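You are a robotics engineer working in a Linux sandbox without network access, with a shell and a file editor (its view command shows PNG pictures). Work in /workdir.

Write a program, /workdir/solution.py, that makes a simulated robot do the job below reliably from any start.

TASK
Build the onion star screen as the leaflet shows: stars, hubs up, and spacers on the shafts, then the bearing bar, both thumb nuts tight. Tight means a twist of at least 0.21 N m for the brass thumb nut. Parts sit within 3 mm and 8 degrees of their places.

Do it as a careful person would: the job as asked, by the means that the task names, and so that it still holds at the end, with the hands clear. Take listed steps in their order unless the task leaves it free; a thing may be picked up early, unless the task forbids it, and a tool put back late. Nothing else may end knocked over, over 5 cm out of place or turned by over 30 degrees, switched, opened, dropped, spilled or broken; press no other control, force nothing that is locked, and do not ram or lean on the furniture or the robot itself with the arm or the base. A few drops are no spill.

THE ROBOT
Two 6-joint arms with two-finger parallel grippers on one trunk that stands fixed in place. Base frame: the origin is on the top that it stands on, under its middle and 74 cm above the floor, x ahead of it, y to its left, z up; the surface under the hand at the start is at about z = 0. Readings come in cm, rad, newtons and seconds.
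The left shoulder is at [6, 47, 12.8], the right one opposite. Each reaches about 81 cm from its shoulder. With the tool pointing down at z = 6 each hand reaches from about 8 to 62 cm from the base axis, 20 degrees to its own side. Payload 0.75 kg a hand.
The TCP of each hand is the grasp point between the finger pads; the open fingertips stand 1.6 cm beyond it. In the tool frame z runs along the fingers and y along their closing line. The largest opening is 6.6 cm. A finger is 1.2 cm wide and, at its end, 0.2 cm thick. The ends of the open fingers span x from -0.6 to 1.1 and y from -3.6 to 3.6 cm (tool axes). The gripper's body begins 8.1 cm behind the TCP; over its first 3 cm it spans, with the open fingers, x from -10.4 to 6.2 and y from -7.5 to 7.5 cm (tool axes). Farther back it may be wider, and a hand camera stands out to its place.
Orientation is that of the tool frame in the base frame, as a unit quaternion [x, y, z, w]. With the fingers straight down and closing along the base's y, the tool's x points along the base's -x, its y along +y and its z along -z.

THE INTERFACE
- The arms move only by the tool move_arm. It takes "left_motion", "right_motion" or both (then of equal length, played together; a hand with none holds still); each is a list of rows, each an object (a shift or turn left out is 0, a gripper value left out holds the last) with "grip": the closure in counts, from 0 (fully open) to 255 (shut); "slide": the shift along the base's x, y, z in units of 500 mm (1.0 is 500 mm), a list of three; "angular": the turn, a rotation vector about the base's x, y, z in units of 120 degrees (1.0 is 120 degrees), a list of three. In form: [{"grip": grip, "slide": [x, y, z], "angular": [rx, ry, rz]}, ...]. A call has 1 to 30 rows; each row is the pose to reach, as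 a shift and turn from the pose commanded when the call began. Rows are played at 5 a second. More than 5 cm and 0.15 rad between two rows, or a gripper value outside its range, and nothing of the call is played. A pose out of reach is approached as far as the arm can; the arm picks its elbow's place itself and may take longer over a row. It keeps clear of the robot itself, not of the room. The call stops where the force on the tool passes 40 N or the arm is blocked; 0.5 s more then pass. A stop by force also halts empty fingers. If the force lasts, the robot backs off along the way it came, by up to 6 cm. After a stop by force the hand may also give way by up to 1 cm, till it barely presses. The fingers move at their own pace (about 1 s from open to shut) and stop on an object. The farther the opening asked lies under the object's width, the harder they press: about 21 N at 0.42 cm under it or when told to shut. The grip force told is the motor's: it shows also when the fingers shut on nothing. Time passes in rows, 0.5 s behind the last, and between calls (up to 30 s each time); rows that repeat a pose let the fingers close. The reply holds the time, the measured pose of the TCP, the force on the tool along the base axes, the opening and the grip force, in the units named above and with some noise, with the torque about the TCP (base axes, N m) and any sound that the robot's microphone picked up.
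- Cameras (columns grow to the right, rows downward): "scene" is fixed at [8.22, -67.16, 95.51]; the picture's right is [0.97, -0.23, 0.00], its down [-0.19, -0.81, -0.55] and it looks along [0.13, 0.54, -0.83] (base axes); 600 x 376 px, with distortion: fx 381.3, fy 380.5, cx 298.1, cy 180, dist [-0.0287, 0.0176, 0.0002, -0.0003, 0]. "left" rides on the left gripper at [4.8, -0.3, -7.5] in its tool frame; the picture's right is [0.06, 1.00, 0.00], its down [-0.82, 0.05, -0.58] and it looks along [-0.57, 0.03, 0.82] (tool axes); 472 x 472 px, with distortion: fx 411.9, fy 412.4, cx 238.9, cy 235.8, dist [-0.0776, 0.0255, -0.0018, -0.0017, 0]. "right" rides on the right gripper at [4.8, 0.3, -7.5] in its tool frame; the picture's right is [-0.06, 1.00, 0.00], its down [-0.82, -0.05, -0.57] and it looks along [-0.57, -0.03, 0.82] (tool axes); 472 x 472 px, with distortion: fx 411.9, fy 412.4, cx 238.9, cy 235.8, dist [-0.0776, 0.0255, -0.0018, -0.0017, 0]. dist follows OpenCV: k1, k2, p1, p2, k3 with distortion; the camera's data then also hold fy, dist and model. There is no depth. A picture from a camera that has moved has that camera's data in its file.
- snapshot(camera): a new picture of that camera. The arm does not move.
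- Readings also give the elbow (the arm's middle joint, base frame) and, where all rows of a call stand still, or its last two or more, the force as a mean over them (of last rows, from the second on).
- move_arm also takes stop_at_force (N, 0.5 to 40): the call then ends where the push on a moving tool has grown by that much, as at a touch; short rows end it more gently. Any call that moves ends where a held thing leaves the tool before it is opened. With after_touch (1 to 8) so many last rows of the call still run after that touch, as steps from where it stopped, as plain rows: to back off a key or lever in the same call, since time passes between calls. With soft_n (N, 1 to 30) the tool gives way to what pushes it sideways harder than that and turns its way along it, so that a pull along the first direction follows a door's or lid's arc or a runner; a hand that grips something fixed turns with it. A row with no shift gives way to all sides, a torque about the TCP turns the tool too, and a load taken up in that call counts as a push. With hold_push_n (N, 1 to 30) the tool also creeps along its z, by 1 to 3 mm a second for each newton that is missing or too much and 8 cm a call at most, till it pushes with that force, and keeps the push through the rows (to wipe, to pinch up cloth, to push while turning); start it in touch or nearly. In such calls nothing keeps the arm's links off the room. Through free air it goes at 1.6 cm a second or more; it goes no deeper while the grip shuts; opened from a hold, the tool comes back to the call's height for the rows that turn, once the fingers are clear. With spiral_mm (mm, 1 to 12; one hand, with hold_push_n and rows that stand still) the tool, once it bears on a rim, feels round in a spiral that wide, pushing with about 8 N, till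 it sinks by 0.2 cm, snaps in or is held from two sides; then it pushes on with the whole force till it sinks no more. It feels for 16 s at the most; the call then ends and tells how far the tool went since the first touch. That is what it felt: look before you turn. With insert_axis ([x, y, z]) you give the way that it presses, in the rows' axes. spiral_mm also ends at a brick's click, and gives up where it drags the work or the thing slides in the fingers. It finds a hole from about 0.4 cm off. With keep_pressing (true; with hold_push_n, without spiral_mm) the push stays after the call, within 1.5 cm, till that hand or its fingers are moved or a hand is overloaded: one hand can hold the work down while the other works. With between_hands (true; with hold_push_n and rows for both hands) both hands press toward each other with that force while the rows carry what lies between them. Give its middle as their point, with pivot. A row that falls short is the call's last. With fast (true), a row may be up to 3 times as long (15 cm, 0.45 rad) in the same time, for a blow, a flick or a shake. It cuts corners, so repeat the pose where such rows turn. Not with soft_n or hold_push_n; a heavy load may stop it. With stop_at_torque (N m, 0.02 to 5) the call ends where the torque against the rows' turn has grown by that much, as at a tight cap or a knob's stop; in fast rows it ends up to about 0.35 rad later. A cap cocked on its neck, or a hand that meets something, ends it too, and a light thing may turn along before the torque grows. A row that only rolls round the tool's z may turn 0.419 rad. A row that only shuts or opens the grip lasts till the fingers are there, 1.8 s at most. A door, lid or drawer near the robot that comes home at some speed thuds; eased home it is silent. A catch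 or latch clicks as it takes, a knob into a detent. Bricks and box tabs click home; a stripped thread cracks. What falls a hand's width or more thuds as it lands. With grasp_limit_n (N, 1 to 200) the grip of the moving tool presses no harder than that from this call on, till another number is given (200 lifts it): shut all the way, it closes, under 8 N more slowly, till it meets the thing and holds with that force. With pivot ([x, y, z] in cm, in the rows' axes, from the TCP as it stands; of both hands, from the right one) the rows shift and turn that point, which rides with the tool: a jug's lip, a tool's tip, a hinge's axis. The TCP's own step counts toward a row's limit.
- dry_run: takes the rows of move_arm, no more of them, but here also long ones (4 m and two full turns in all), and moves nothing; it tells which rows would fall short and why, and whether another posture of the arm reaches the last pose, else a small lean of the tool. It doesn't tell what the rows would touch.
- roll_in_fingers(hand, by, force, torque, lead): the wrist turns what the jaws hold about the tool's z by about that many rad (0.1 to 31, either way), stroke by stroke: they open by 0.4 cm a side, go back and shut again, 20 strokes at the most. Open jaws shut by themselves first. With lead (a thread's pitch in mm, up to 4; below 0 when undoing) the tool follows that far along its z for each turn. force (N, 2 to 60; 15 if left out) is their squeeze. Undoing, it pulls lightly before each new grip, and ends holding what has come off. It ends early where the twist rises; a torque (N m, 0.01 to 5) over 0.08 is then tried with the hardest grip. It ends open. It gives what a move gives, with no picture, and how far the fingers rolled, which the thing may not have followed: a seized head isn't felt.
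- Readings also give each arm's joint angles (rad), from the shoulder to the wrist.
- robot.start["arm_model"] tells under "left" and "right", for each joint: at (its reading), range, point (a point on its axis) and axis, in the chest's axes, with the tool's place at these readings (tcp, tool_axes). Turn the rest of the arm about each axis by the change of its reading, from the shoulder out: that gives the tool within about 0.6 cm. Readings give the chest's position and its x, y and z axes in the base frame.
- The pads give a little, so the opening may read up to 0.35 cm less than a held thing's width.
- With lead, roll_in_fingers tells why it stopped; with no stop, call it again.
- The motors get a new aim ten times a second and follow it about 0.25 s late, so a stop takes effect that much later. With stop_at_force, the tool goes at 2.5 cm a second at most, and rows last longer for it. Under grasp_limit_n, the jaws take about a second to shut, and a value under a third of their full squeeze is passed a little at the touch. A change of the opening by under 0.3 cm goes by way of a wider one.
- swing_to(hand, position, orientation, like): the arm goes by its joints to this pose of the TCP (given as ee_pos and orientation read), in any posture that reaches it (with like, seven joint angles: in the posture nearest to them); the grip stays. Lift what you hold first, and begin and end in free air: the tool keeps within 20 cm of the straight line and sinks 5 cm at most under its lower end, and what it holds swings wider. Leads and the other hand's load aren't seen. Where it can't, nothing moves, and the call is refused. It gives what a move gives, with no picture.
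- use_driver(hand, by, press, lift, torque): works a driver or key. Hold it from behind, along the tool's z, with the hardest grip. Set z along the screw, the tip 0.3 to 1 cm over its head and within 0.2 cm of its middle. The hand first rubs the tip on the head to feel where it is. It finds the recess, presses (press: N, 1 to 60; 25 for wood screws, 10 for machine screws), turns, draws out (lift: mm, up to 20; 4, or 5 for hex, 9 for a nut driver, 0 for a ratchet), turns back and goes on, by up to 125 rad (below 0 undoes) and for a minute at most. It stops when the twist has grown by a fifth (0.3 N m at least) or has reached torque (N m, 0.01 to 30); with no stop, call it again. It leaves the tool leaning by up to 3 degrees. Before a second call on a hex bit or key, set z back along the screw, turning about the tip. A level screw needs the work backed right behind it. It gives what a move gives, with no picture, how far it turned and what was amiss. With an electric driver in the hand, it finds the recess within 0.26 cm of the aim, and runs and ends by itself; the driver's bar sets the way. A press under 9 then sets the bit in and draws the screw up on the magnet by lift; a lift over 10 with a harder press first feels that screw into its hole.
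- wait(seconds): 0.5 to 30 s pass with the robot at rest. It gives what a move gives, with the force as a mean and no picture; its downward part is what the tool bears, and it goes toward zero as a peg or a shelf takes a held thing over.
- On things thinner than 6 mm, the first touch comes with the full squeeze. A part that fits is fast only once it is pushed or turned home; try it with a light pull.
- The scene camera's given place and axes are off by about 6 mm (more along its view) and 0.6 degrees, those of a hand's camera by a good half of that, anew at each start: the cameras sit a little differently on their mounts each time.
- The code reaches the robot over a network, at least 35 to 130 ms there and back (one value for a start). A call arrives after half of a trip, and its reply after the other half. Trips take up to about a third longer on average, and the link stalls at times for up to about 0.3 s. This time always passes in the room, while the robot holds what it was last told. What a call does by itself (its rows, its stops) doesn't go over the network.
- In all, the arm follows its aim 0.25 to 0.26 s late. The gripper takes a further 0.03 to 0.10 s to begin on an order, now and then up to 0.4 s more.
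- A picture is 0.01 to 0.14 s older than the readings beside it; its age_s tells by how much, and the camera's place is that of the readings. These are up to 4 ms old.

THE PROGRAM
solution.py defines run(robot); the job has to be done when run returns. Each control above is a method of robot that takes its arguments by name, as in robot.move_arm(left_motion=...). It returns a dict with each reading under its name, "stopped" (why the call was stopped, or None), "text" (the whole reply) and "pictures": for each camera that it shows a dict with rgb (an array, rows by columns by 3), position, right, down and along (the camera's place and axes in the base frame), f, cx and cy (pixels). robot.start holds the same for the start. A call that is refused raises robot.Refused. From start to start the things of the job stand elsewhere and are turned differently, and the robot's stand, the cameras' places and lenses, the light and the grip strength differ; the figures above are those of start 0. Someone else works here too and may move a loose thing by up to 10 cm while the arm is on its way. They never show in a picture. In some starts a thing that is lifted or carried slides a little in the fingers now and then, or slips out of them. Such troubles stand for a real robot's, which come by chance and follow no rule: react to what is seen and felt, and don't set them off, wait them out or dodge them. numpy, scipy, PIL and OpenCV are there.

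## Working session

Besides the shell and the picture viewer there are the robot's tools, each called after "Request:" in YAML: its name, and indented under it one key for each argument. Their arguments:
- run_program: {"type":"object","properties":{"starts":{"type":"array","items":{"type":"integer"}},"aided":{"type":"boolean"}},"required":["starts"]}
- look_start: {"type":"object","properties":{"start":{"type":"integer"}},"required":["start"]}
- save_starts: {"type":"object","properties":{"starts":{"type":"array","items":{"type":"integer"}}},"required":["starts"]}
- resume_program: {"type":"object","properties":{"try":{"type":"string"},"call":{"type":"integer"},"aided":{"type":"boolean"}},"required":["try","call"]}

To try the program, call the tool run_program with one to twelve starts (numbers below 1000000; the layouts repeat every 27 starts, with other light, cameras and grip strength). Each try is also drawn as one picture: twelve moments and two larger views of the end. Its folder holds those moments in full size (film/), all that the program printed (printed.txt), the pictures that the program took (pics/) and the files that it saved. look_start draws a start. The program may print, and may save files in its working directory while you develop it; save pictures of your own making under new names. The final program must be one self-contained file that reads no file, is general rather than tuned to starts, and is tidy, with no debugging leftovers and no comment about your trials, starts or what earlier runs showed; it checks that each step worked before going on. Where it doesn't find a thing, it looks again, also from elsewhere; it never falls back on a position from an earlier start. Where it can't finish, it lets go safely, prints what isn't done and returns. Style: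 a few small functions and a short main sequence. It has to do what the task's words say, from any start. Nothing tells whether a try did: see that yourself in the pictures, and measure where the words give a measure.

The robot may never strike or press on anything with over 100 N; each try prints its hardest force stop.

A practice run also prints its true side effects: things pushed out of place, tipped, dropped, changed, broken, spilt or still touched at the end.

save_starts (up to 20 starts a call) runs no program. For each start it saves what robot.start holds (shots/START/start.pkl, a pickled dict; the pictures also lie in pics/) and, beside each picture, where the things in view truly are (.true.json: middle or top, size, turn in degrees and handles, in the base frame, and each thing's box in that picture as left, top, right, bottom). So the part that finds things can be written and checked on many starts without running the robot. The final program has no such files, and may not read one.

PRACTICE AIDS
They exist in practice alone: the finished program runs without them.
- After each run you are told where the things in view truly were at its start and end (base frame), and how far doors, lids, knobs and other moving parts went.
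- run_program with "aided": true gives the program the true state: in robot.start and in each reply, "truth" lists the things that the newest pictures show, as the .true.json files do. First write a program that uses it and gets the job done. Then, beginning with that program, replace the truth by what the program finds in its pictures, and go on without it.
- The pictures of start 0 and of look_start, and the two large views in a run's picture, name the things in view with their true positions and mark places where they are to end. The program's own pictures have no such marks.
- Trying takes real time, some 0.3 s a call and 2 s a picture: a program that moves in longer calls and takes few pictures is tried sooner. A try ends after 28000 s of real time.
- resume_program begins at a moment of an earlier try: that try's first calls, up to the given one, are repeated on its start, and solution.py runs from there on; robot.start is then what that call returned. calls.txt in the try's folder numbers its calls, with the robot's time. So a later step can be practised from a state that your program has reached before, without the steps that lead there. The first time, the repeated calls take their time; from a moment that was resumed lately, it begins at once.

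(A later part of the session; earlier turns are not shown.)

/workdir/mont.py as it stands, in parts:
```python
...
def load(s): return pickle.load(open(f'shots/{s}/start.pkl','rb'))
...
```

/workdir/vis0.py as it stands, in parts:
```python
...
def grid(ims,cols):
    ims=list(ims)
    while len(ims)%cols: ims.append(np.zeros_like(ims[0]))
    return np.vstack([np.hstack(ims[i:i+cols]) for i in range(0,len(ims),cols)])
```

```bash
cd /workdir && cat dev.py vis0.py geo2.py geo4.py geo5.py cal1.py
```

```text
import pickle,sys
exec(open('src/a_geo.py').read())
from vis0 import proj,camT,sample,grid,draw,seg,circ,hidden,normals,search,inside,ray
from scipy.optimize import least_squares
SH={'left':np.array([6,47,12.8]),'right':np.array([6,-47,12.8])}
MOUNT={'left':from_twist([4.766,-0.3368,-7.4207,-0.4899,-0.4615,1.4601]),'right':from_twist([4.767,0.3308,-7.6369,-0.4693,-0.4979,1.5748])}
OFF={'left':np.array([.023,-.004,-.001,-.048,.023,-.055]),'right':np.array([-.025,-.007,.012,.068,-.007,-.057])}
DM={'left':[.082,.008,.196,.003,-.005,-.004],'right':[-.198,-.44,.28,-.002,0,.001]}
def truecam(c,s): return forward(SH[s],inverse(SH[s],camT(c)@inv(MOUNT[s]))+OFF[s])@MOUNT[s]@from_twist(DM[s])
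from lib0 import *
from scipy.optimize import least_squares
from scipy import ndimage as ndi
np.set_printoptions(precision=3,suppress=True,linewidth=180)
def T(R=None,p=(0,0,0)):
    M=np.eye(4); M[:3,3]=p
    if R is not None: M[:3,:3]=R
    return M
def tw(x): return T(Rot.from_rotvec(x[3:6]).as_matrix(),x[:3])
def untw(M): return np.r_[M[:3,3],Rot.from_matrix(M[:3,:3]).as_rotvec()]
inv=np.linalg.inv
def ap(M,P): return np.asarray(P)@M[:3,:3].T+M[:3,3]
def proj(c,P):
    z=np.maximum(P[...,2],1e-3);x=P[...,0]/z;y=P[...,1]/z;r=np.minimum(x*x+y*y,2.);k1,k2,p1,p2,k3=c['dist']
    g=1+k1*r+k2*r*r
    return np.stack([c['f']*(x*g+2*p1*x*y+p2*(r+2*x*x))+c['cx'],c['fy']*(y*g+p1*(r+2*y*y)+2*p2*x*y)+c['cy']],-1)
def camT(c): return T(camR(c),c['position'])
def sample(img,uv): return cv2.remap(img,uv[...,0].astype(np.float32),uv[...,1].astype(np.float32),cv2.INTER_LINEAR,borderMode=cv2.BORDER_REPLICATE)
def seg(a,b,n):
    a,b=np.array(a,float),np.array(b,float);t=(np.arange(n)+.5)[:,None]/n
    return np.c_[a+(b-a)*t,np.tile((b-a)/np.linalg.norm(b-a),(n,1))]
def circ(x,y,z,r,n,a0=0,a1=2*np.pi):
    a=a0+(a1-a0)*(np.arange(n)+.5)/n
    return np.c_[x+r*np.cos(a),y+r*np.sin(a),np.full(n,z),-np.sin(a),np.cos(a),np.zeros(n)]
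def hidden(P,eye,cyls):
    h=np.zeros(len(P),bool);D=eye-P
    for x,y,r,z0,z1 in cyls:
        t0=np.clip((z0-P[:,2])/D[:,2],0,1);t1=np.clip((z1-P[:,2])/D[:,2],0,1)
        o=P[:,:2]-[x,y];t=np.clip(-(o*D[:,:2]).sum(1)/(D[:,:2]**2).sum(1),t0,t1)
        h|=(t1>1e-4)&(np.linalg.norm(o+t[:,None]*D[:,:2],axis=1)<r)
    return h
def normals(c,M,E):
    uv=proj(c,ap(M,E[:,:3]));d=proj(c,ap(M,E[:,:3]+0.01*E[:,3:6]))-uv
    d/=np.linalg.norm(d,axis=1)[:,None]+1e-12
    return uv,np.c_[-d[:,1],d[:,0]]
def search(img,uv,n,reach,sign=None,sig=None):
    s=np.arange(-reach-1,reach+1.01,0.5);t=np.c_[n[:,1],-n[:,0]]
    pr=sum(sample(img,uv[:,None]+n[:,None]*s[None,:,None]+k*t[:,None]) for k in(-1,0,1))/3
    g=pr[:,2:]-pr[:,:-2];s=s[1:-1]
    e=np.linalg.norm(g,axis=2) if g.ndim==3 else np.maximum(g*sign,0)
    pk=(e[:,1:-1]>=e[:,2:])&(e[:,1:-1]>e[:,:-2])
    sc=e[:,1:-1]*pk*np.exp(-0.5*(s[1:-1]/(sig or reach*.7))**2)
    k=sc.argmax(1)+1;i=np.arange(len(k));a,b,c=e[i,k-1],e[i,k],e[i,k+1]
    return s[k]+0.25*(a-c)/np.minimum(a-2*b+c,-1e-9),b*(sc.max(1)>0)
def fingermask(rgb):
    g=cv2.GaussianBlur(rgb.max(2),(0,0),1);m=(g<85).astype(np.uint8)
    m=cv2.morphologyEx(m,cv2.MORPH_OPEN,np.ones((5,5)))
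    n,l=cv2.connectedComponents(m);k=set(l[300:,:3].ravel())|set(l[300:,-3:].ravel());k.discard(0)
    return cv2.dilate(np.isin(l,list(k)).astype(np.uint8),np.ones((9,9)))
def inside(uv,mask):
    ok=(uv>3).all(1)&(uv<468).all(1);u=uv.clip(0,471).astype(int)
    return ok&(mask[u[:,1],u[:,0]]==0)
def draw(rgb,uvs,sc=2,cols=((255,0,0),(0,255,255),(255,255,0))):
    im=cv2.resize(rgb,None,fx=sc,fy=sc,interpolation=cv2.INTER_CUBIC)
    for uv,col in zip(uvs,cols):
        for u in uv:
            if (abs(u)<2000).all(): cv2.circle(im,tuple(np.round(((u+.5)*sc-.5)*8).astype(int)),6,col,-1,cv2.LINE_AA,3)
    return im[::-1,::-1,::-1]
def grid(ims,cols):
    ims=list(ims)
    while len(ims)%cols: ims.append(np.zeros_like(ims[0]))
    return np.vstack([np.hstack(ims[i:i+cols]) for i in range(0,len(ims),cols)])
from vis0 import *
L,F=pickle.load(open('runs/004_start0/log.pkl','rb'))
Ms=pickle.load(open('geo1.pkl','rb'))
G=dict(a=4.4,b=13.4,h=1.6,cr=1.55,ch=2.0,sp=5.8,pp=11.7,pr=.8,ph=13.4,sr=.4,sh=15.5,jr=.48,jh=14.6,tr=.3,th=14.9)
def side(x,y,r,z0,z1,eye,n):
    d=eye[:2]-[x,y];a=np.arctan2(d[1],d[0]);b=np.arccos(min(1,r/np.linalg.norm(d)))
    return np.vstack([seg((x+r*np.cos(t),y+r*np.sin(t),z0),(x+r*np.cos(t),y+r*np.sin(t),z1),n) for t in(a-b,a+b)]),a,b
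def model(g,eye,lvl=2):
    a,b,h=g['a'],g['b'],g['h'];C=np.array([(a,-b),(a,b),(-a,b),(-a,-b)]);E=[]
    for i in range(4):
        p,q=C[i],C[(i+1)%4];n=[50,20][i%2]
        vis=[eye[0]>4.5,eye[1]>13.5,eye[0]<-4.5,eye[1]<-13.5][i]
        z=0 if vis else h
        E.append(seg([*p,z],[*q,z],n))
    if lvl==0: return np.vstack(E)
    for y in(-g['sp'],0,g['sp']):
        s,a,b=side(0,y,g['cr'],0,1,eye,1)
        E+=[circ(0,y,g['ch'],g['cr'],14,a+b,a-b+2*np.pi),circ(0,y,h,g['cr'],14,a-b,a+b)]
        if lvl>1:
            s,a,b=side(0,y,g['jr'],13.6,g['jh'],eye,5);E+=[s,circ(0,y,g['th'],g['tr'],6,a+2.2,a+4.08)]
    if lvl>1:
      for y in(-g['pp'],g['pp']):
        s,a,b=side(0,y,g['pr'],2.5,13,eye,20);E+=[s,circ(0,y,g['ph'],g['pr'],12)]
        s,a,b=side(0,y,g['sr'],14,g['sh'],eye,5);E+=[s,circ(0,y,g['sh'],g['sr'],6,a+2,a+4.28)]
    return np.vstack(E)
CY=[(0,5.8*k,0.72,2,13.2) for k in(-1,0,1)]+[(0,k*11.7,0.7,2,13.1) for k in(-1,1)]+[(0,k*11.7,0.33,13,15.2) for k in(-1,1)]
def toolq(l): 
    c=l['res']['pictures'][l['side']];M=camT(c)@inv(MOUNT[l['side']]);return ik(M[:3,3],M[:3,:3],SH[l['side']])[0]
MOUNT={}
for s in SH:
    X=[untw(inv(T(Rot.from_quat(l['last'][s+'_orientation']).as_matrix(),l['last'][s+'_ee_pos']))@camT(l['res']['pictures'][s])) for l in L if l['side']==s]
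    MOUNT[s]=tw(np.mean(X,0))
def fitview(l,M,reaches,G,model=model):
    c=l['res']['pictures'][l['side']];rgb=c['rgb'];lg=np.log(cv2.GaussianBlur(rgb.astype(np.float32),(0,0),.7)+40)
    wood=(lg[...,0]+lg[...,1])/2-lg[...,2];fm=fingermask(rgb);M0=M
    for reach in reaches:
        eye=inv(M)[:3,3];E=model(G,eye,0 if reach>12 else 1 if reach>4 else 2)
        uv,n=normals(c,M,E);ok=inside(uv,fm)&~hidden(E[:,:3],eye,CY)
        if reach>4: d,st=search(wood,uv,n,reach,np.where(np.arange(len(E))<140,-1.,1)[:,None])
        else: d,st=search(np.exp(lg)/150,uv,n,reach)
        tg=uv+n*d[:,None];w=(st>0.02)&inside(tg,fm)&ok
        r=least_squares(lambda x:np.r_[((proj(c,ap(tw(x)@M,E[w,:3]))-tg[w])*n[w]).sum(1),untw(tw(x)@M@inv(M0))*[1,1,1,10,10,10]*reach/3],np.zeros(6),loss='cauchy',f_scale=reach/5)
        M=tw(r.x)@M
    return M,(eye,tg,n,w),np.median(abs(r.fun))
def kinpred(q,s,x):
    p,R=fk(q+x[:6],SH[s]);return T(R,p)@MOUNT[s]@tw(x[6:12])
if __name__=='__main__':
    for s in SH: print(s,untw(MOUNT[s]).round(4).tolist())
    good=list(range(11))+list(range(28,56));Q=[toolq(l) for l in L]
    for rnd in range(5):
        obs={}
        for i in good: Ms[i],obs[i],e=fitview(L[i],Ms[i],[12,8,5,4,3] if rnd<2 else [3,2],G)
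        keys=[k for k in G if k!='sp'];A=[];B=[]
        for i in good:
            c=L[i]['res']['pictures'][L[i]['side']];eye,tg,n,w=obs[i]
            f=lambda g,x:((proj(c,ap(tw(x)@Ms[i],model(g,eye)[w,:3]))-tg[w])*n[w]).sum(1)
            r=f(G,np.zeros(6));W=1/np.sqrt(1+(r/.7)**2)
            Jp=np.array([(f(G,np.eye(6)[k]*1e-4)-r)/1e-4 for k in range(6)]).T*W[:,None]
            Jg=np.array([(f({**G,k:G[k]+1e-3},np.zeros(6))-r)/1e-3 for k in keys]).T*W[:,None]
            P=np.eye(len(r))-Jp@np.linalg.pinv(Jp);A.append(P@Jg);B.append(P@(r*W))
        d=np.linalg.lstsq(np.vstack(A),-np.concatenate(B),rcond=None)[0]
        for k,v in zip(keys,d): G[k]+=v*1.3
        print({k:round(float(v),3) for k,v in G.items()},np.median(abs(np.concatenate(B))))
        def res(x):
            Fr=T(rz(x[2]),[x[0],x[1],0]);X={'left':x[3:15],'right':x[15:]}
            return np.concatenate([untw(inv(T(p=[0,0,8]))@inv(Fr)@kinpred(Q[i],L[i]['side'],X[L[i]['side']])@Ms[i]@T(p=[0,0,8]))*[1,1,1,20,20,20] for i in good]+[x[3:]*np.tile([1]*6+[.2]*3+[10]*3,2)])
        r=least_squares(res,np.r_[32,-5.8,np.zeros(25)],loss='cauchy',f_scale=.2);x=r.x
        if rnd==0:
            Fr=T(rz(x[2]),[x[0],x[1],0])
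            for i in range(11,28): Ms[i]=inv(kinpred(Q[i],'right',x[15:]))@Fr
            good=list(range(56))
    print(x[:3],x[3:15],x[15:]);print(r.fun[:336].reshape(-1,6).std(0))
    pickle.dump((G,Ms,Q),open('geo2.pkl','wb'))
import geo2
from geo2 import *
_,Ms,Q=pickle.load(open('geo2.pkl','rb'))
for M in Ms: M[:3,3]*=6/5.8; M[:]=M@T(p=[0,0,-.25])
G=dict(a=4.5,b=13.7,h=1.6,cr=1.7,ch=2.0,sp=6.,pp=12.,pr=.8,ph=13.3,sr=.4,sh=15.2,jr=.45,th=14.4,fx=32.6,fy=-5.8,yaw=0.,spr=1.5,hr=.75,hh=12.8,p0=0.,p1=0.,p2=0.)
SP=np.array([(23.1,-5.9),(48.2,-11.1),(38.9,-20.4),(39.3,-1.6),(42.6,-12.5),(47.2,-29.2)])
geo2.CY[:]=[(0,6*k,0.6,2.1,12.6) for k in(-1,0,1)]+[(0,6*k,0.38,12,14) for k in(-1,0,1)]+[(0,k*12,0.74,2,13.1) for k in(-1,1)]+[(0,k*12,0.33,13,14.9) for k in(-1,1)]
def hexe(y,r,ph,h):
    C=[(r*np.cos(ph+k*np.pi/3),y+r*np.sin(ph+k*np.pi/3)) for k in range(7)]
    return np.vstack([seg((*C[k],2.2),(*C[k],12.5),14) for k in range(6)]+[seg((*C[k],z),(*C[k+1],z),3) for k in range(6) for z in(h,)])
def model3(g,eye,lvl=2):
    g=dict(g,jh=g['th']-.3,tr=.28);E=[model(g,eye,lvl)]
    if lvl>1:
        for x,y in (SP-[g['fx'],g['fy']])@rz(g['yaw'])[:2,:2]:
            s,a,b=side(x,y,g['spr'],.3,2,eye,4);E+=[s,circ(x,y,2.15,g['spr'],14,a+b,a-b+2*np.pi),circ(x,y,0.05,g['spr'],10,a-b,a+b)]
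        if HEX:
            for k in range(3): E.append(hexe((k-1)*g['sp'],g['hr'],g['p%d'%k],g['hh']))
    return np.vstack(E)
HEX=False
good=range(56)
for rnd in range(9):
    if rnd==4:
        for k in range(3):
            S=np.zeros((5,20))
            for i in good:
                c=L[i]['res']['pictures'][L[i]['side']];im=cv2.GaussianBlur(c['rgb'].astype(np.float32),(0,0),.7);fm=fingermask(c['rgb'])
                for a,r in enumerate([.66,.7,.74,.78,.82]):
                  for b in range(20):
                    E=hexe((k-1)*6,r,np.radians(b*3),12.8)[:84];uv,n=normals(c,Ms[i],E);ok=inside(uv,fm)&~hidden(E[:,:3],inv(Ms[i])[:3,3],geo2.CY)
                    S[a,b]+=np.minimum(np.linalg.norm(sample(im,(uv+n*.7)[None])-sample(im,(uv-n*.7)[None]),axis=2)[0][ok],15).sum()/(ok.sum()+10)
            a,b=np.unravel_index(S.argmax(),S.shape);print(k,a,b*3,S[a].round());G['p%d'%k]=np.radians(b*3);G['hr']=.66+.04*a
        HEX=True
    obs={}
    for i in good: Ms[i],obs[i],e=fitview(L[i],Ms[i],[4,3] if rnd<3 else [2,2],G,model3)
    keys=list(G);A=[];B=[]
    for i in good:
        c=L[i]['res']['pictures'][L[i]['side']];eye,tg,n,w=obs[i]
        f=lambda g,x:((proj(c,ap(tw(x)@Ms[i],model3(g,eye)[w,:3]))-tg[w])*n[w]).sum(1)
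        r=f(G,np.zeros(6));W=1/(1+(r/1.)**2)
        Jp=np.array([(f(G,np.eye(6)[k]*1e-4)-r)/1e-4 for k in range(6)]).T*W[:,None]
        Jg=np.array([(f({**G,k:G[k]+1e-3},np.zeros(6))-r)/1e-3 for k in keys]).T*W[:,None]
        P=np.eye(len(r))-Jp@np.linalg.pinv(Jp);A.append(P@Jg);B.append(P@(r*W))
    d=np.linalg.lstsq(np.vstack(A),-np.concatenate(B),rcond=1e-7)[0]
    for k,v in zip(keys,d): G[k]+=v*1.5
    if rnd in(3,7,8): print({k:round(float(v),3) for k,v in G.items()},np.median(abs(np.concatenate(B))))
pickle.dump((G,Ms,Q),open('geo4.pkl','wb'))
ims=[]
for i in [1,2,28,29,22,50]:
    c=L[i]['res']['pictures'][L[i]['side']];M=Ms[i];E=model3(G,inv(M)[:3,3])
    for y in(0,12 if i not in(22,) else -12):
        u=proj(c,ap(M,[0,y,13.6])).astype(int).clip(30,440)-30
        for uv in(np.zeros((0,2)),proj(c,ap(M,E[:,:3]))-u): ims.append(draw(c['rgb'][u[1]:u[1]+60,u[0]:u[0]+60].copy(),[uv],4))
cv2.imwrite('view/a.png',grid(ims,8))
import geo2
from geo2 import *
_,Ms,Q=pickle.load(open('geo2.pkl','rb'))
for M in Ms: M[:3,3]*=6/5.8; M[:]=M@T(p=[0,0,-.25])
G=dict(a=4.5,b=13.7,h=1.6,cr=1.7,ch=2.0,sp=6.,pp=12.,pr=.8,ph=13.3,sr=.4,sh=15.2,jr=.45,th=14.4,fx=32.6,fy=-5.8,yaw=0.,spr=1.5,hr=.75,hh=12.8,p0=0.,p1=0.,p2=0.)
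SP=np.array([(23.1,-5.9),(48.2,-11.1),(38.9,-20.4),(39.3,-1.6),(42.6,-12.5),(47.2,-29.2)])
geo2.CY[:]=[(0,5.9*k,0.6,2.1,12.6) for k in(-1,0,1)]+[(0,5.9*k,0.38,12,14) for k in(-1,0,1)]+[(0,k*11.8,0.74,2,13.1) for k in(-1,1)]+[(0,k*11.8,0.33,13,14.9) for k in(-1,1)]
def hexe(y,r,ph,h):
    C=[(r*np.cos(ph+k*np.pi/3),y+r*np.sin(ph+k*np.pi/3)) for k in range(7)]
    return np.vstack([seg((*C[k],2.2),(*C[k],12.5),14) for k in range(6)]+[seg((*C[k],z),(*C[k+1],z),3) for k in range(6) for z in(h,)])
def model3(g,eye,lvl=2):
    g=dict(g,jh=g['th']-.3,tr=.28);E=[model(g,eye,lvl)]
    if lvl>1:
        for x,y in (SP-[g['fx'],g['fy']])@rz(g['yaw'])[:2,:2]:
            s,a,b=side(x,y,g['spr'],.3,2,eye,4);E+=[s,circ(x,y,2.15,g['spr'],14,a+b,a-b+2*np.pi),circ(x,y,0.05,g['spr'],10,a-b,a+b)]
        if HEX:
            for k in range(3): E.append(hexe((k-1)*g['sp'],g['hr'],g['p%d'%k],g['hh']))
    return np.vstack(E)
HEX=True;G,Ms,Q=pickle.load(open('geo4.pkl','rb'));G.update(hh=12.35,th=14.0,sh=15.0,hr=.78)
good=range(56)
for rnd in range(4):
    if 0:
        for k in range(3):
            S=np.zeros((5,20))
            for i in good:
                c=L[i]['res']['pictures'][L[i]['side']];im=cv2.GaussianBlur(c['rgb'].astype(np.float32),(0,0),.7);fm=fingermask(c['rgb'])
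                for a,r in enumerate([.66,.7,.74,.78,.82]):
                  for b in range(20):
                    E=hexe((k-1)*6,r,np.radians(b*3),12.8)[:84];uv,n=normals(c,Ms[i],E);ok=inside(uv,fm)&~hidden(E[:,:3],inv(Ms[i])[:3,3],geo2.CY)
                    S[a,b]+=np.minimum(np.linalg.norm(sample(im,(uv+n*.7)[None])-sample(im,(uv-n*.7)[None]),axis=2)[0][ok],15).sum()/(ok.sum()+10)
            a,b=np.unravel_index(S.argmax(),S.shape);print(k,a,b*3,S[a].round());G['p%d'%k]=np.radians(b*3);G['hr']=.66+.04*a
        HEX=True
    obs={}
    for i in good: Ms[i],obs[i],e=fitview(L[i],Ms[i],[2,2],G,model3)
    keys=list(G);A=[];B=[]
    for i in good:
        c=L[i]['res']['pictures'][L[i]['side']];eye,tg,n,w=obs[i]
        f=lambda g,x:((proj(c,ap(tw(x)@Ms[i],model3(g,eye)[w,:3]))-tg[w])*n[w]).sum(1)
        r=f(G,np.zeros(6));W=1/(1+(r/1.)**2)
        Jp=np.array([(f(G,np.eye(6)[k]*1e-4)-r)/1e-4 for k in range(6)]).T*W[:,None]
        Jg=np.array([(f({**G,k:G[k]+1e-3},np.zeros(6))-r)/1e-3 for k in keys]).T*W[:,None]
        P=np.eye(len(r))-Jp@np.linalg.pinv(Jp);A.append(P@Jg);B.append(P@(r*W))
    d=np.linalg.lstsq(np.vstack(A),-np.concatenate(B),rcond=1e-7)[0]
    for k,v in zip(keys,d): G[k]+=v*1.5
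    if rnd in(3,7,8): print({k:round(float(v),3) for k,v in G.items()},np.median(abs(np.concatenate(B))))
pickle.dump((G,Ms,Q),open('geo5.pkl','wb'))
ims=[]
for i in [1,2,28,29,22,50]:
    c=L[i]['res']['pictures'][L[i]['side']];M=Ms[i];E=model3(G,inv(M)[:3,3])
    for y in(0,12 if i not in(22,) else -12):
        u=proj(c,ap(M,[0,y,13.6])).astype(int).clip(30,440)-30
        for uv in(np.zeros((0,2)),proj(c,ap(M,E[:,:3]))-u): ims.append(draw(c['rgb'][u[1]:u[1]+60,u[0]:u[0]+60].copy(),[uv],4))
cv2.imwrite('view/a.png',grid(ims,8))
from geo2 import *
G,Ms,Q=pickle.load(open('geo5.pkl','rb'))
Fr=T(rz(G['yaw']),[G['fx'],G['fy'],0])
def grav(q,s):
    # moment arms of gravity about each joint
    a=rz(q[0]);e=UPPER*(a@ry(q[1]+CRANK))[:,2];b=a@ry(q[1]+q[2]);f=FORE*b[:,2];c=b@rz(q[3]);R=c@ry(q[4])@rz(q[5])
    h=R@[-1,0,8.];g=np.array([0,0,-1.])
    m5=np.cross(h,g)*.8;m3=m5+np.cross(f,g)*1.2;m2=m3+np.cross(e,g)*2.2
    return np.array([0,m2@a[:,1],m3@a[:,1],m5@b[:,2],m5@c[:,1],m5@R[:,2]])/10
for s in SH:
    I=[i for i in range(56) if L[i]['side']==s]
    for name,fn,n in[('off',lambda q,x:x[:6],6),('off+grav',lambda q,x:x[:6]+x[6:12]*grav(q,s),12),('off+gain',lambda q,x:x[:6]+x[6:12]*(q-Q[I[-1]]),12),('off+gain+grav',lambda q,x:x[:6]+x[6:12]*(q-Q[I[-1]])+x[12:18]*grav(q,s),18)]:
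        def res(x):
            o=[]
            for i in I:
                p,R=fk(Q[i]+fn(Q[i],x[6:]),SH[s]);C=T(R,p)@MOUNT[s]@tw(x[:6])
                o.append(untw(inv(T(p=[0,0,8]))@inv(Fr)@C@Ms[i]@T(p=[0,0,8]))*[1,1,1,20,20,20])
            return np.concatenate(o+[x[6:]*.1,x[:6]*([.1]*3+[5]*3)])
        r=least_squares(res,np.zeros(6+n),loss='cauchy',f_scale=.1)
        print(s,name,'mount',r.x[:6],'\n  ',r.x[6:],'\n   rms',r.fun[:len(I)*6].reshape(-1,6).std(0))
    print(r.fun[:len(I)*6].reshape(-1,6)[-6:])
```

```bash
cd /workdir && cat src/x_exp1.py src/x_exp2.py geo6.py mg.py; ls runs/* | head -80; ls start0/pics; ls shots/0 shots/0/pics
```

```text
import pickle
LOG=[]
def snap(A,tag,arms):
    r=A.robot.snapshot(camera=A.side)
    LOG.append(dict(tag=tag,side=A.side,cam=r['pictures'][A.side],pose={a.side:a.pose for a in arms},width={a.side:a.width for a in arms}))
def look(target,dist,az,tilt):
    P=pointing(az*DEG,tilt*DEG)
    return shift(*(np.array(target)-P[:3,:3]@(np.array([-0.45,0,0.89])*dist+[4.8,0,-7.5])))@P
def tips(x,y,z,az,t): return shift(x,y,z)@pointing(az*DEG,t*DEG)@shift(z=-1.6)
def run(robot):
    L,R=arms=Arm(robot,'left'),Arm(robot,'right')
    L.offsets=np.array([.023,-.004,-.001,-.048,.023,-.055]);R.offsets=np.array([-.025,-.007,.012,.068,-.007,-.057])
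    for A in arms: A.goal=A.joints
    L.move(shift(32,24,22)@pointing(0))
    R.move(look([32,24,28],36,75,55))
    for op,azs in((6.6,range(-180,121,30)),(3.0,(-195,-105,-15,75))):
        for az in azs:
            L.move(shift(32,24,22)@pointing(az*DEG),opening=op);L.play([L.goal]*4);R.note(L.reply);snap(R,'hand',arms)
    for az,t in((-100,45),(-100,80),(-60,80)):
        L.move(shift(30,18,26)@pointing(az*DEG,t*DEG));R.note(L.reply);snap(R,'hand',arms)
    R.move(shift(22,-20,22)@pointing(0));L.move(shift(32,30,22)@pointing(0),opening=6.6)
    for az,t,d,y in((0,0,22,21.7),(-90,10,20,21.7),(-60,-10,16,30),(-90,20,15,22)):
        L.move(look([48.8,y,2.2],d,az,t));snap(L,'bar',arms)
    L.move(shift(30,47,12)@pointing(0,-.2))
    for op in(6.6,5,4,3,2,0):
        L.play([L.goal]*6,opening=op);snap(L,'finger',arms)
    R.move(shift(24,-34,22)@pointing(0))
    for az,t in((0,-25),(0,0),(60,25),(-50,10)):
        R.move(look([35,-45.3,1.5],16,az,t));snap(R,'star',arms)
    for az,t in((0,-15),(60,25)):
        R.move(look([47.2,-29.2,1.5],15,az,t));snap(R,'spacer',arms)
    R.move(raised(R.pose,8))
    for az,t in((0,-25),(60,25)):
        R.move(look([24,-41.5,1.5],15,az,t));snap(R,'nut',arms)
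    for (x,y,z,az,t) in((35,-45.3,1.6,0,20),(47.2,-29.2,1.0,20,20),(47.2,-47.1,1.4,0,0)):
        G=tips(x,y,z,az,t)
        R.move(raised(G,6),opening=4.6);R.move(raised(G,2));R.settle(raised(G,2));snap(R,'pre',arms)
        R.move(G,step=1,free=False);print('down',(R.pose-G)[:3,3],R.force,R.width);snap(R,'down',arms)
        R.play([R.goal]*6,opening=0,free=False);print('shut',(R.pose-G)[:3,3],R.force,R.width,R.reply['right_grasp_force']);snap(R,'shut',arms)
        R.move(raised(G,10));snap(R,'up',arms);print(R.width)
        R.settle(raised(G,10))
        for h in(8,6,4,2,0.1):
            R.move(raised(G,h),step=1,free=False);print('  desc',(R.pose-raised(G,h))[:3,3].round(2),R.force)
        R.play([R.goal]*4,opening=4.6,free=False);R.move(raised(G,6))
    pickle.dump(LOG,open('log.pkl','wb'))
import pickle
def run(robot):
    A=Arm(robot,'right');LOG=[]
    A.move(shift(25,-10,22)@pointing(.3,.3))
    def raw(rows,tag):
        A.note(robot.move_arm(right_motion=[dict(slide=list(np.array(r[:3])/50),angular=list(np.array(r[3:])/(120*DEG))) for r in rows]))
        LOG.append((tag,np.array(A.reply['right_joint angles'])[[0,1,3,4,5,6]],A.reading))
    q=A.joints;P=forward(A.shoulder,q)
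    def rel(dq):
        X=forward(A.shoulder,q+dq);return np.r_[(X-P)[:3,3],to_twist(X@inv(P))[3:]]
    z=np.zeros(6)
    for k in range(10): raw([[0,0,2,0,0,0]]*2+[z]*2,'z')
    for k in range(10): raw([[1,1,2,0,0,0]]*2+[z]*2,'xyz')
    b=rel(2*FRICTION_LAG+.006)
    for k in range(10): raw([b]*2+[z]*2,'j22')
    for k in range(10): raw([b]*4+[z]*5,'j45')
    for k in range(10): raw([b*t for t in(.5,1,1,1,.75,.5,.25,0,0)],'slow')
    b=rel(2*FRICTION_LAG+.02)
    for k in range(10): raw([b]*2+[z]*2,'big')
    for k in range(10): raw([b*t for t in(.5,1,1,1,.75,.5,.25,0.1,0,0)],'bigslow')
    for k in range(10): raw([[0,0,0,0,0,.05]]*2+[z]*2,'rz')
    for k in range(10): raw([[0,0,0,0.05,0,0]]*2+[z]*2,'rx')
    for j in range(3):
        for k in range(16): raw([np.eye(6)[3+j]*.002],'s%d'%j)
    pickle.dump(LOG,open('log.pkl','wb'))
from dev import *
L=pickle.load(open('runs/006_start0/log.pkl','rb'))
def prep(c): return cv2.GaussianBlur(c['rgb'].astype(np.float32),(0,0),.7)
def finger(g,w):
    E=[]
    for s in(1,-1):
        P=lambda x,y,z:(x,s*(w/2+y),z)
        E+=[seg(P(g[0],g[1],1.4),P(g[2],g[3],-2.5),20),seg(P(-.4,g[4],g[5]),P(.5,g[4],g[5]),6),seg(P(g[6],g[7],1.3),P(g[8],g[9],-1),14)]
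    return np.vstack(E)
g=np.array([-.6,0,-2.1,.2,0,1.6,.75,.3,1.6,1.1]);g0=g.copy()
V=[(l['cam'],l['side'],l['width'][l['side']],l['side']) for l in L if (l['tag']=='finger' and l['width']['left']>1) or l['tag'] in('pre','nut')]
for k in range(1,27):
    st=pickle.load(open(f'shots/{k}/start.pkl','rb'))
    for s in SH: V.append((st['pictures'][s],s,6.59,(k,s)))
M={v[3]:(np.array(DM[v[1]]) if v[3] in DM else np.zeros(6)) for v in V}
for reach in(30,20,10,5,3,2):
    O=[]
    for c,s,w,key in V:
        E=finger(g,w);uv,n=normals(c,inv(MOUNT[s]@from_twist(M[key])),E);d,st=search(prep(c),uv,n,reach);ok=(uv>3).all(1)&(uv<468).all(1)&(st>8);O.append((uv+n*d[:,None],n,ok))
    def r1(i,g,m):
        c,s,w,key=V[i];tg,n,ok=O[i];return ((proj(c,apply(inv(MOUNT[s]@from_twist(m)),finger(g,w)[:,:3]))-tg)*n).sum(1)[ok]
    I=[i for i in range(len(V)) if V[i][3] in DM]
    r=least_squares(lambda x:np.concatenate([r1(i,x[:10],x[10:16] if V[i][1]=='left' else x[16:]) for i in I]+[(x[10:]-np.r_[DM['left'],DM['right']])*([10]*3+[1000]*3)*1 if 0 else (x[10:]-np.r_[DM['left'],DM['right']])*np.tile([10]*3+[1000]*3,2),(x[:10]-g0)]),np.r_[g,M['left'],M['right']],loss='cauchy',f_scale=reach/4)
    g,M['left'],M['right']=r.x[:10],r.x[10:16],r.x[16:];e=[]
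    for i in range(len(I),len(V)):
        rr=least_squares(lambda m:np.r_[r1(i,g,m),m*([3]*3+[200]*3)],M[V[i][3]],loss='cauchy',f_scale=reach/4);M[V[i][3]]=rr.x;e.append(np.median(abs(rr.fun)))
print(g,M['left'],M['right'],np.median(abs(r.fun)),np.max(e))
for s in SH:
    X=np.array([m for k,m in M.items() if k[1]==s]);print(s,X.mean(0),X.std(0),abs(X).max(0))
ims=[]
S=[l for l in L if l['tag']=='star']
X,Y=np.meshgrid(np.arange(-4.7,4.7,.01),np.arange(4.7,-4.7,-.01))
for l,z in((S[0],1.1),(S[1],1.1)):
    c=l['cam'];im=sample(c['rgb'],proj(c,apply(inv(truecam(c,'right'))@shift(35,-45.3)@turn_z(-33*DEG),np.stack([X,Y,X*0+z],-1))))
    im[20::50,::3]=0;im[::3,20::50]=0;im[470]=im[:,470]=255;ims.append(im[...,::-1])
cv2.imwrite('view/a.png',grid(ims,2))
import sys,cv2,numpy as np
# usage: mg.py out cols scale rot files...
out,cols,sc,rot=sys.argv[1],int(sys.argv[2]),float(sys.argv[3]),int(sys.argv[4])
ims=[]
for f in sys.argv[5:]:
    im=cv2.imread(f)
    if rot: im=im[::-1,::-1].copy()
    im=cv2.resize(im,None,fx=sc,fy=sc,interpolation=cv2.INTER_CUBIC if sc>1 else cv2.INTER_AREA)
    cv2.putText(im,f.split('/')[-1][:-4],(3,14),0,0.5,(0,255,255),1)
    ims.append(im)
h=max(i.shape[0] for i in ims);w=max(i.shape[1] for i in ims)
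ims=[cv2.copyMakeBorder(i,0,h-i.shape[0],0,w-i.shape[1],cv2.BORDER_CONSTANT) for i in ims]
while len(ims)%cols: ims.append(np.zeros_like(ims[0]))
cv2.imwrite(out,np.vstack([np.hstack(ims[i:i+cols]) for i in range(0,len(ims),cols)]))
runs/003_start0:
calls.txt
film
film.png
log.pkl
pics
printed.txt
solution.py

runs/004_start0:
calls.txt
film
film.png
log.pkl
pics
printed.txt
solution.py

runs/005_start0:
calls.txt
film
film.png
log.pkl
pics
printed.txt
solution.py

runs/006_start0:
calls.txt
film
film.png
log.pkl
pics
printed.txt
solution.py

runs/007_start0:
calls.txt
film
film.png
log.pkl
pics
printed.txt
solution.py
000_left.json
000_left.png
000_right.json
000_right.png
000_scene.json
000_scene.png
shots/0:
pics
start.pkl

shots/0/pics:
000_left.json
000_left.png
000_left.true.json
000_right.json
000_right.png
000_right.true.json
000_scene.json
000_scene.png
000_scene.true.json
```

View /workdir/start0/pics/000_scene.png

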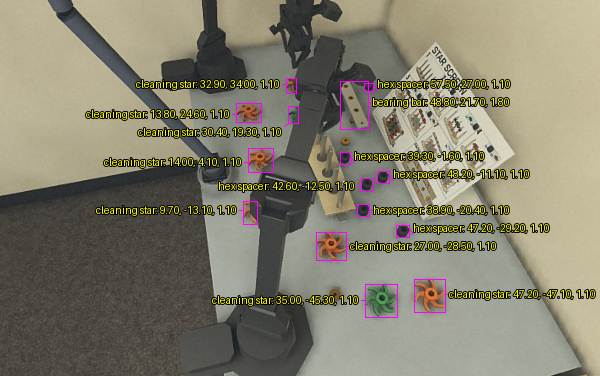

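```bash
cd /workdir && ls runs/006_start0/pics | head -80; python -c "
import pickle
L=pickle.load(open('runs/006_start0/log.pkl','rb'))
print([(i,l['tag']) for i,l in enumerate(L)])
import cv2,numpy as np
from dev import grid
ims=[l['cam']['rgb'][::-1,::-1,::-1] for l in L if l['tag'] in ('bar','star','spacer','nut')]
cv2.imwrite('view/a.png',grid(ims,4))
ims=[l['cam']['rgb'][::-1,::-1,::-1] for l in L if l['tag'] in ('pre','down','shut','up')]
cv2.imwrite('view/b.png',grid(ims,4))
"; cat shots/0/pics/000_scene.true.json | head -60
```

```text
000_left.json
000_left.png
000_right.json
000_right.png
000_scene.json
000_scene.png
010_right.json
010_right.png
013_right.json
013_right.png
017_right.json
017_right.png
020_right.json
020_right.png
024_right.json
024_right.png
027_right.json
027_right.png
031_right.json
031_right.png
034_right.json
034_right.png
038_right.json
038_right.png
042_right.json
042_right.png
045_right.json
045_right.png
054_right.json
054_right.png
058_right.json
058_right.png
062_right.json
062_right.png
066_right.json
066_right.png
070_right.json
070_right.png
073_right.json
073_right.png
075_right.json
075_right.png
084_left.json
084_left.png
087_left.json
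087_left.png
089_left.json
089_left.png
091_left.json
091_left.png
095_left.json
095_left.png
097_left.json
097_left.png
099_left.json
099_left.png
102_left.json
102_left.png
104_left.json
104_left.png
106_left.json
106_left.png
110_right.json
110_right.png
112_right.json
112_right.png
114_right.json
114_right.png
118_right.json
118_right.png
120_right.json
120_right.png
123_right.json
123_right.png
126_right.json
126_right.png
129_right.json
129_right.png
138_right.json
138_right.png
[(0, 'hand'), (1, 'hand'), (2, 'hand'), (3, 'hand'), (4, 'hand'), (5, 'hand'), (6, 'hand'), (7, 'hand'), (8, 'hand'), (9, 'hand'), (10, 'hand'), (11, 'hand'), (12, 'hand'), (13, 'hand'), (14, 'hand'), (15, 'hand'), (16, 'hand'), (17, 'hand'), (18, 'bar'), (19, 'bar'), (20, 'bar'), (21, 'bar'), (22, 'finger'), (23, 'finger'), (24, 'finger'), (25, 'finger'), (26, 'finger'), (27, 'finger'), (28, 'star'), (29, 'star'), (30, 'star'), (31, 'star'), (32, 'spacer'), (33, 'spacer'), (34, 'nut'), (35, 'nut'), (36, 'pre'), (37, 'down'), (38, 'shut'), (39, 'up'), (40, 'pre'), (41, 'down'), (42, 'shut'), (43, 'up'), (44, 'pre'), (45, 'down'), (46, 'shut'), (47, 'up')]
{"time_s": 0.0, "things": [{"name": "cleaning star", "centre": [13.8, 24.6, 1.1], "size": [7.4, 8.3, 2.2], "yaw": 81.0, "tilt": 0, "foot_top_z": [0.0, 2.2], "box": [236, 103, 261, 122]}, {"name": "hex spacer", "centre": [38.9, -20.4, 1.1], "size": [3.0, 3.0, 2.2], "yaw": 113.0, "tilt": 0, "foot_top_z": [0.0, 2.2], "box": [357, 204, 369, 216]}, {"name": "cleaning star", "centre": [9.7, -13.1, 1.1], "size": [7.4, 8.3, 2.2], "yaw": 162.0, "tilt": 0, "foot_top_z": [0.0, 2.2], "box": [243, 201, 257, 224]}, {"name": "hex spacer", "centre": [23.1, -5.9, 1.1], "size": [3.0, 3.0, 2.2], "yaw": 88.0, "tilt": 0, "foot_top_z": [0.0, 2.2]}, {"name": "cleaning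 star", "centre": [30.4, 19.3, 1.1], "size": [7.4, 8.3, 2.2], "yaw": -176.0, "tilt": 0, "foot_top_z": [0.0, 2.2], "box": [288, 106, 298, 123]}, {"name": "hex spacer", "centre": [42.6, -12.5, 1.1], "size": [3.0, 3.0, 2.2], "yaw": -20.0, "tilt": 0, "foot_top_z": [0.0, 2.2], "box": [361, 178, 372, 191]}, {"name": "cleaning star", "centre": [47.2, -47.1, 1.1], "size": [7.4, 8.3, 2.2], "yaw": -90.0, "tilt": 0, "foot_top_z": [0.0, 2.2], "box": [414, 279, 445, 312]}, {"name": "hex spacer", "centre": [48.2, -11.1, 1.1], "size": [3.0, 3.0, 2.2], "yaw": -115.0, "tilt": 0, "foot_top_z": [0.0, 2.2], "box": [377, 171, 389, 183]}, {"name": "cleaning star", "centre": [14.0, 4.1, 1.1], "size": [7.4, 8.3, 2.2], "yaw": 159.0, "tilt": 0, "foot_top_z": [0.0, 2.2], "box": [248, 148, 273, 172]}, {"name": "hex spacer", "centre": [57.5, 27.0, 1.1], "size": [3.0, 3.0, 2.2], "yaw": -88.0, "tilt": 0, "foot_top_z": [0.0, 2.2], "box": [364, 83, 373, 91]}, {"name": "cleaning star", "centre": [35.0, -45.3, 1.1], "size": [7.4, 8.3, 2.2], "yaw": -33.0, "tilt": 0, "foot_top_z": [0.0, 2.2], "box": [365, 284, 397, 317]}, {"name": "hex spacer", "centre": [47.2, -29.2, 1.1], "size": [3.0, 3.0, 2.2], "yaw": 58.0, "tilt": 0, "foot_top_z": [0.0, 2.2], "box": [396, 225, 409, 237]}, {"name": "cleaning star", "centre": [27.0, -28.5, 1.1], "size": [7.4, 8.3, 2.2], "yaw": 58.0, "tilt": 0, "foot_top_z": [0.0, 2.2], "box": [316, 232, 346, 260]}, {"name": "hex spacer", "centre": [39.3, -1.6, 1.1], "size": [3.0, 3.0, 2.2], "yaw": -29.0, "tilt": 0, "foot_top_z": [0.0, 2.2], "box": [340, 152, 350, 164]}, {"name": "cleaning star", "centre": [32.9, 34.0, 1.1], "size": [7.4, 8.3, 2.2], "yaw": 151.0, "tilt": 0, "foot_top_z": [0.0, 2.2], "box": [286, 78, 296, 93]}, {"name": "bearing bar", "centre": [48.8, 21.7, 1.8], "size": [27.0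, 4.0, 0.8], "yaw": -90.0, "tilt": 0, "foot_top_z": [1.4, 2.2], "box": [340, 81, 368, 129]}]}
```

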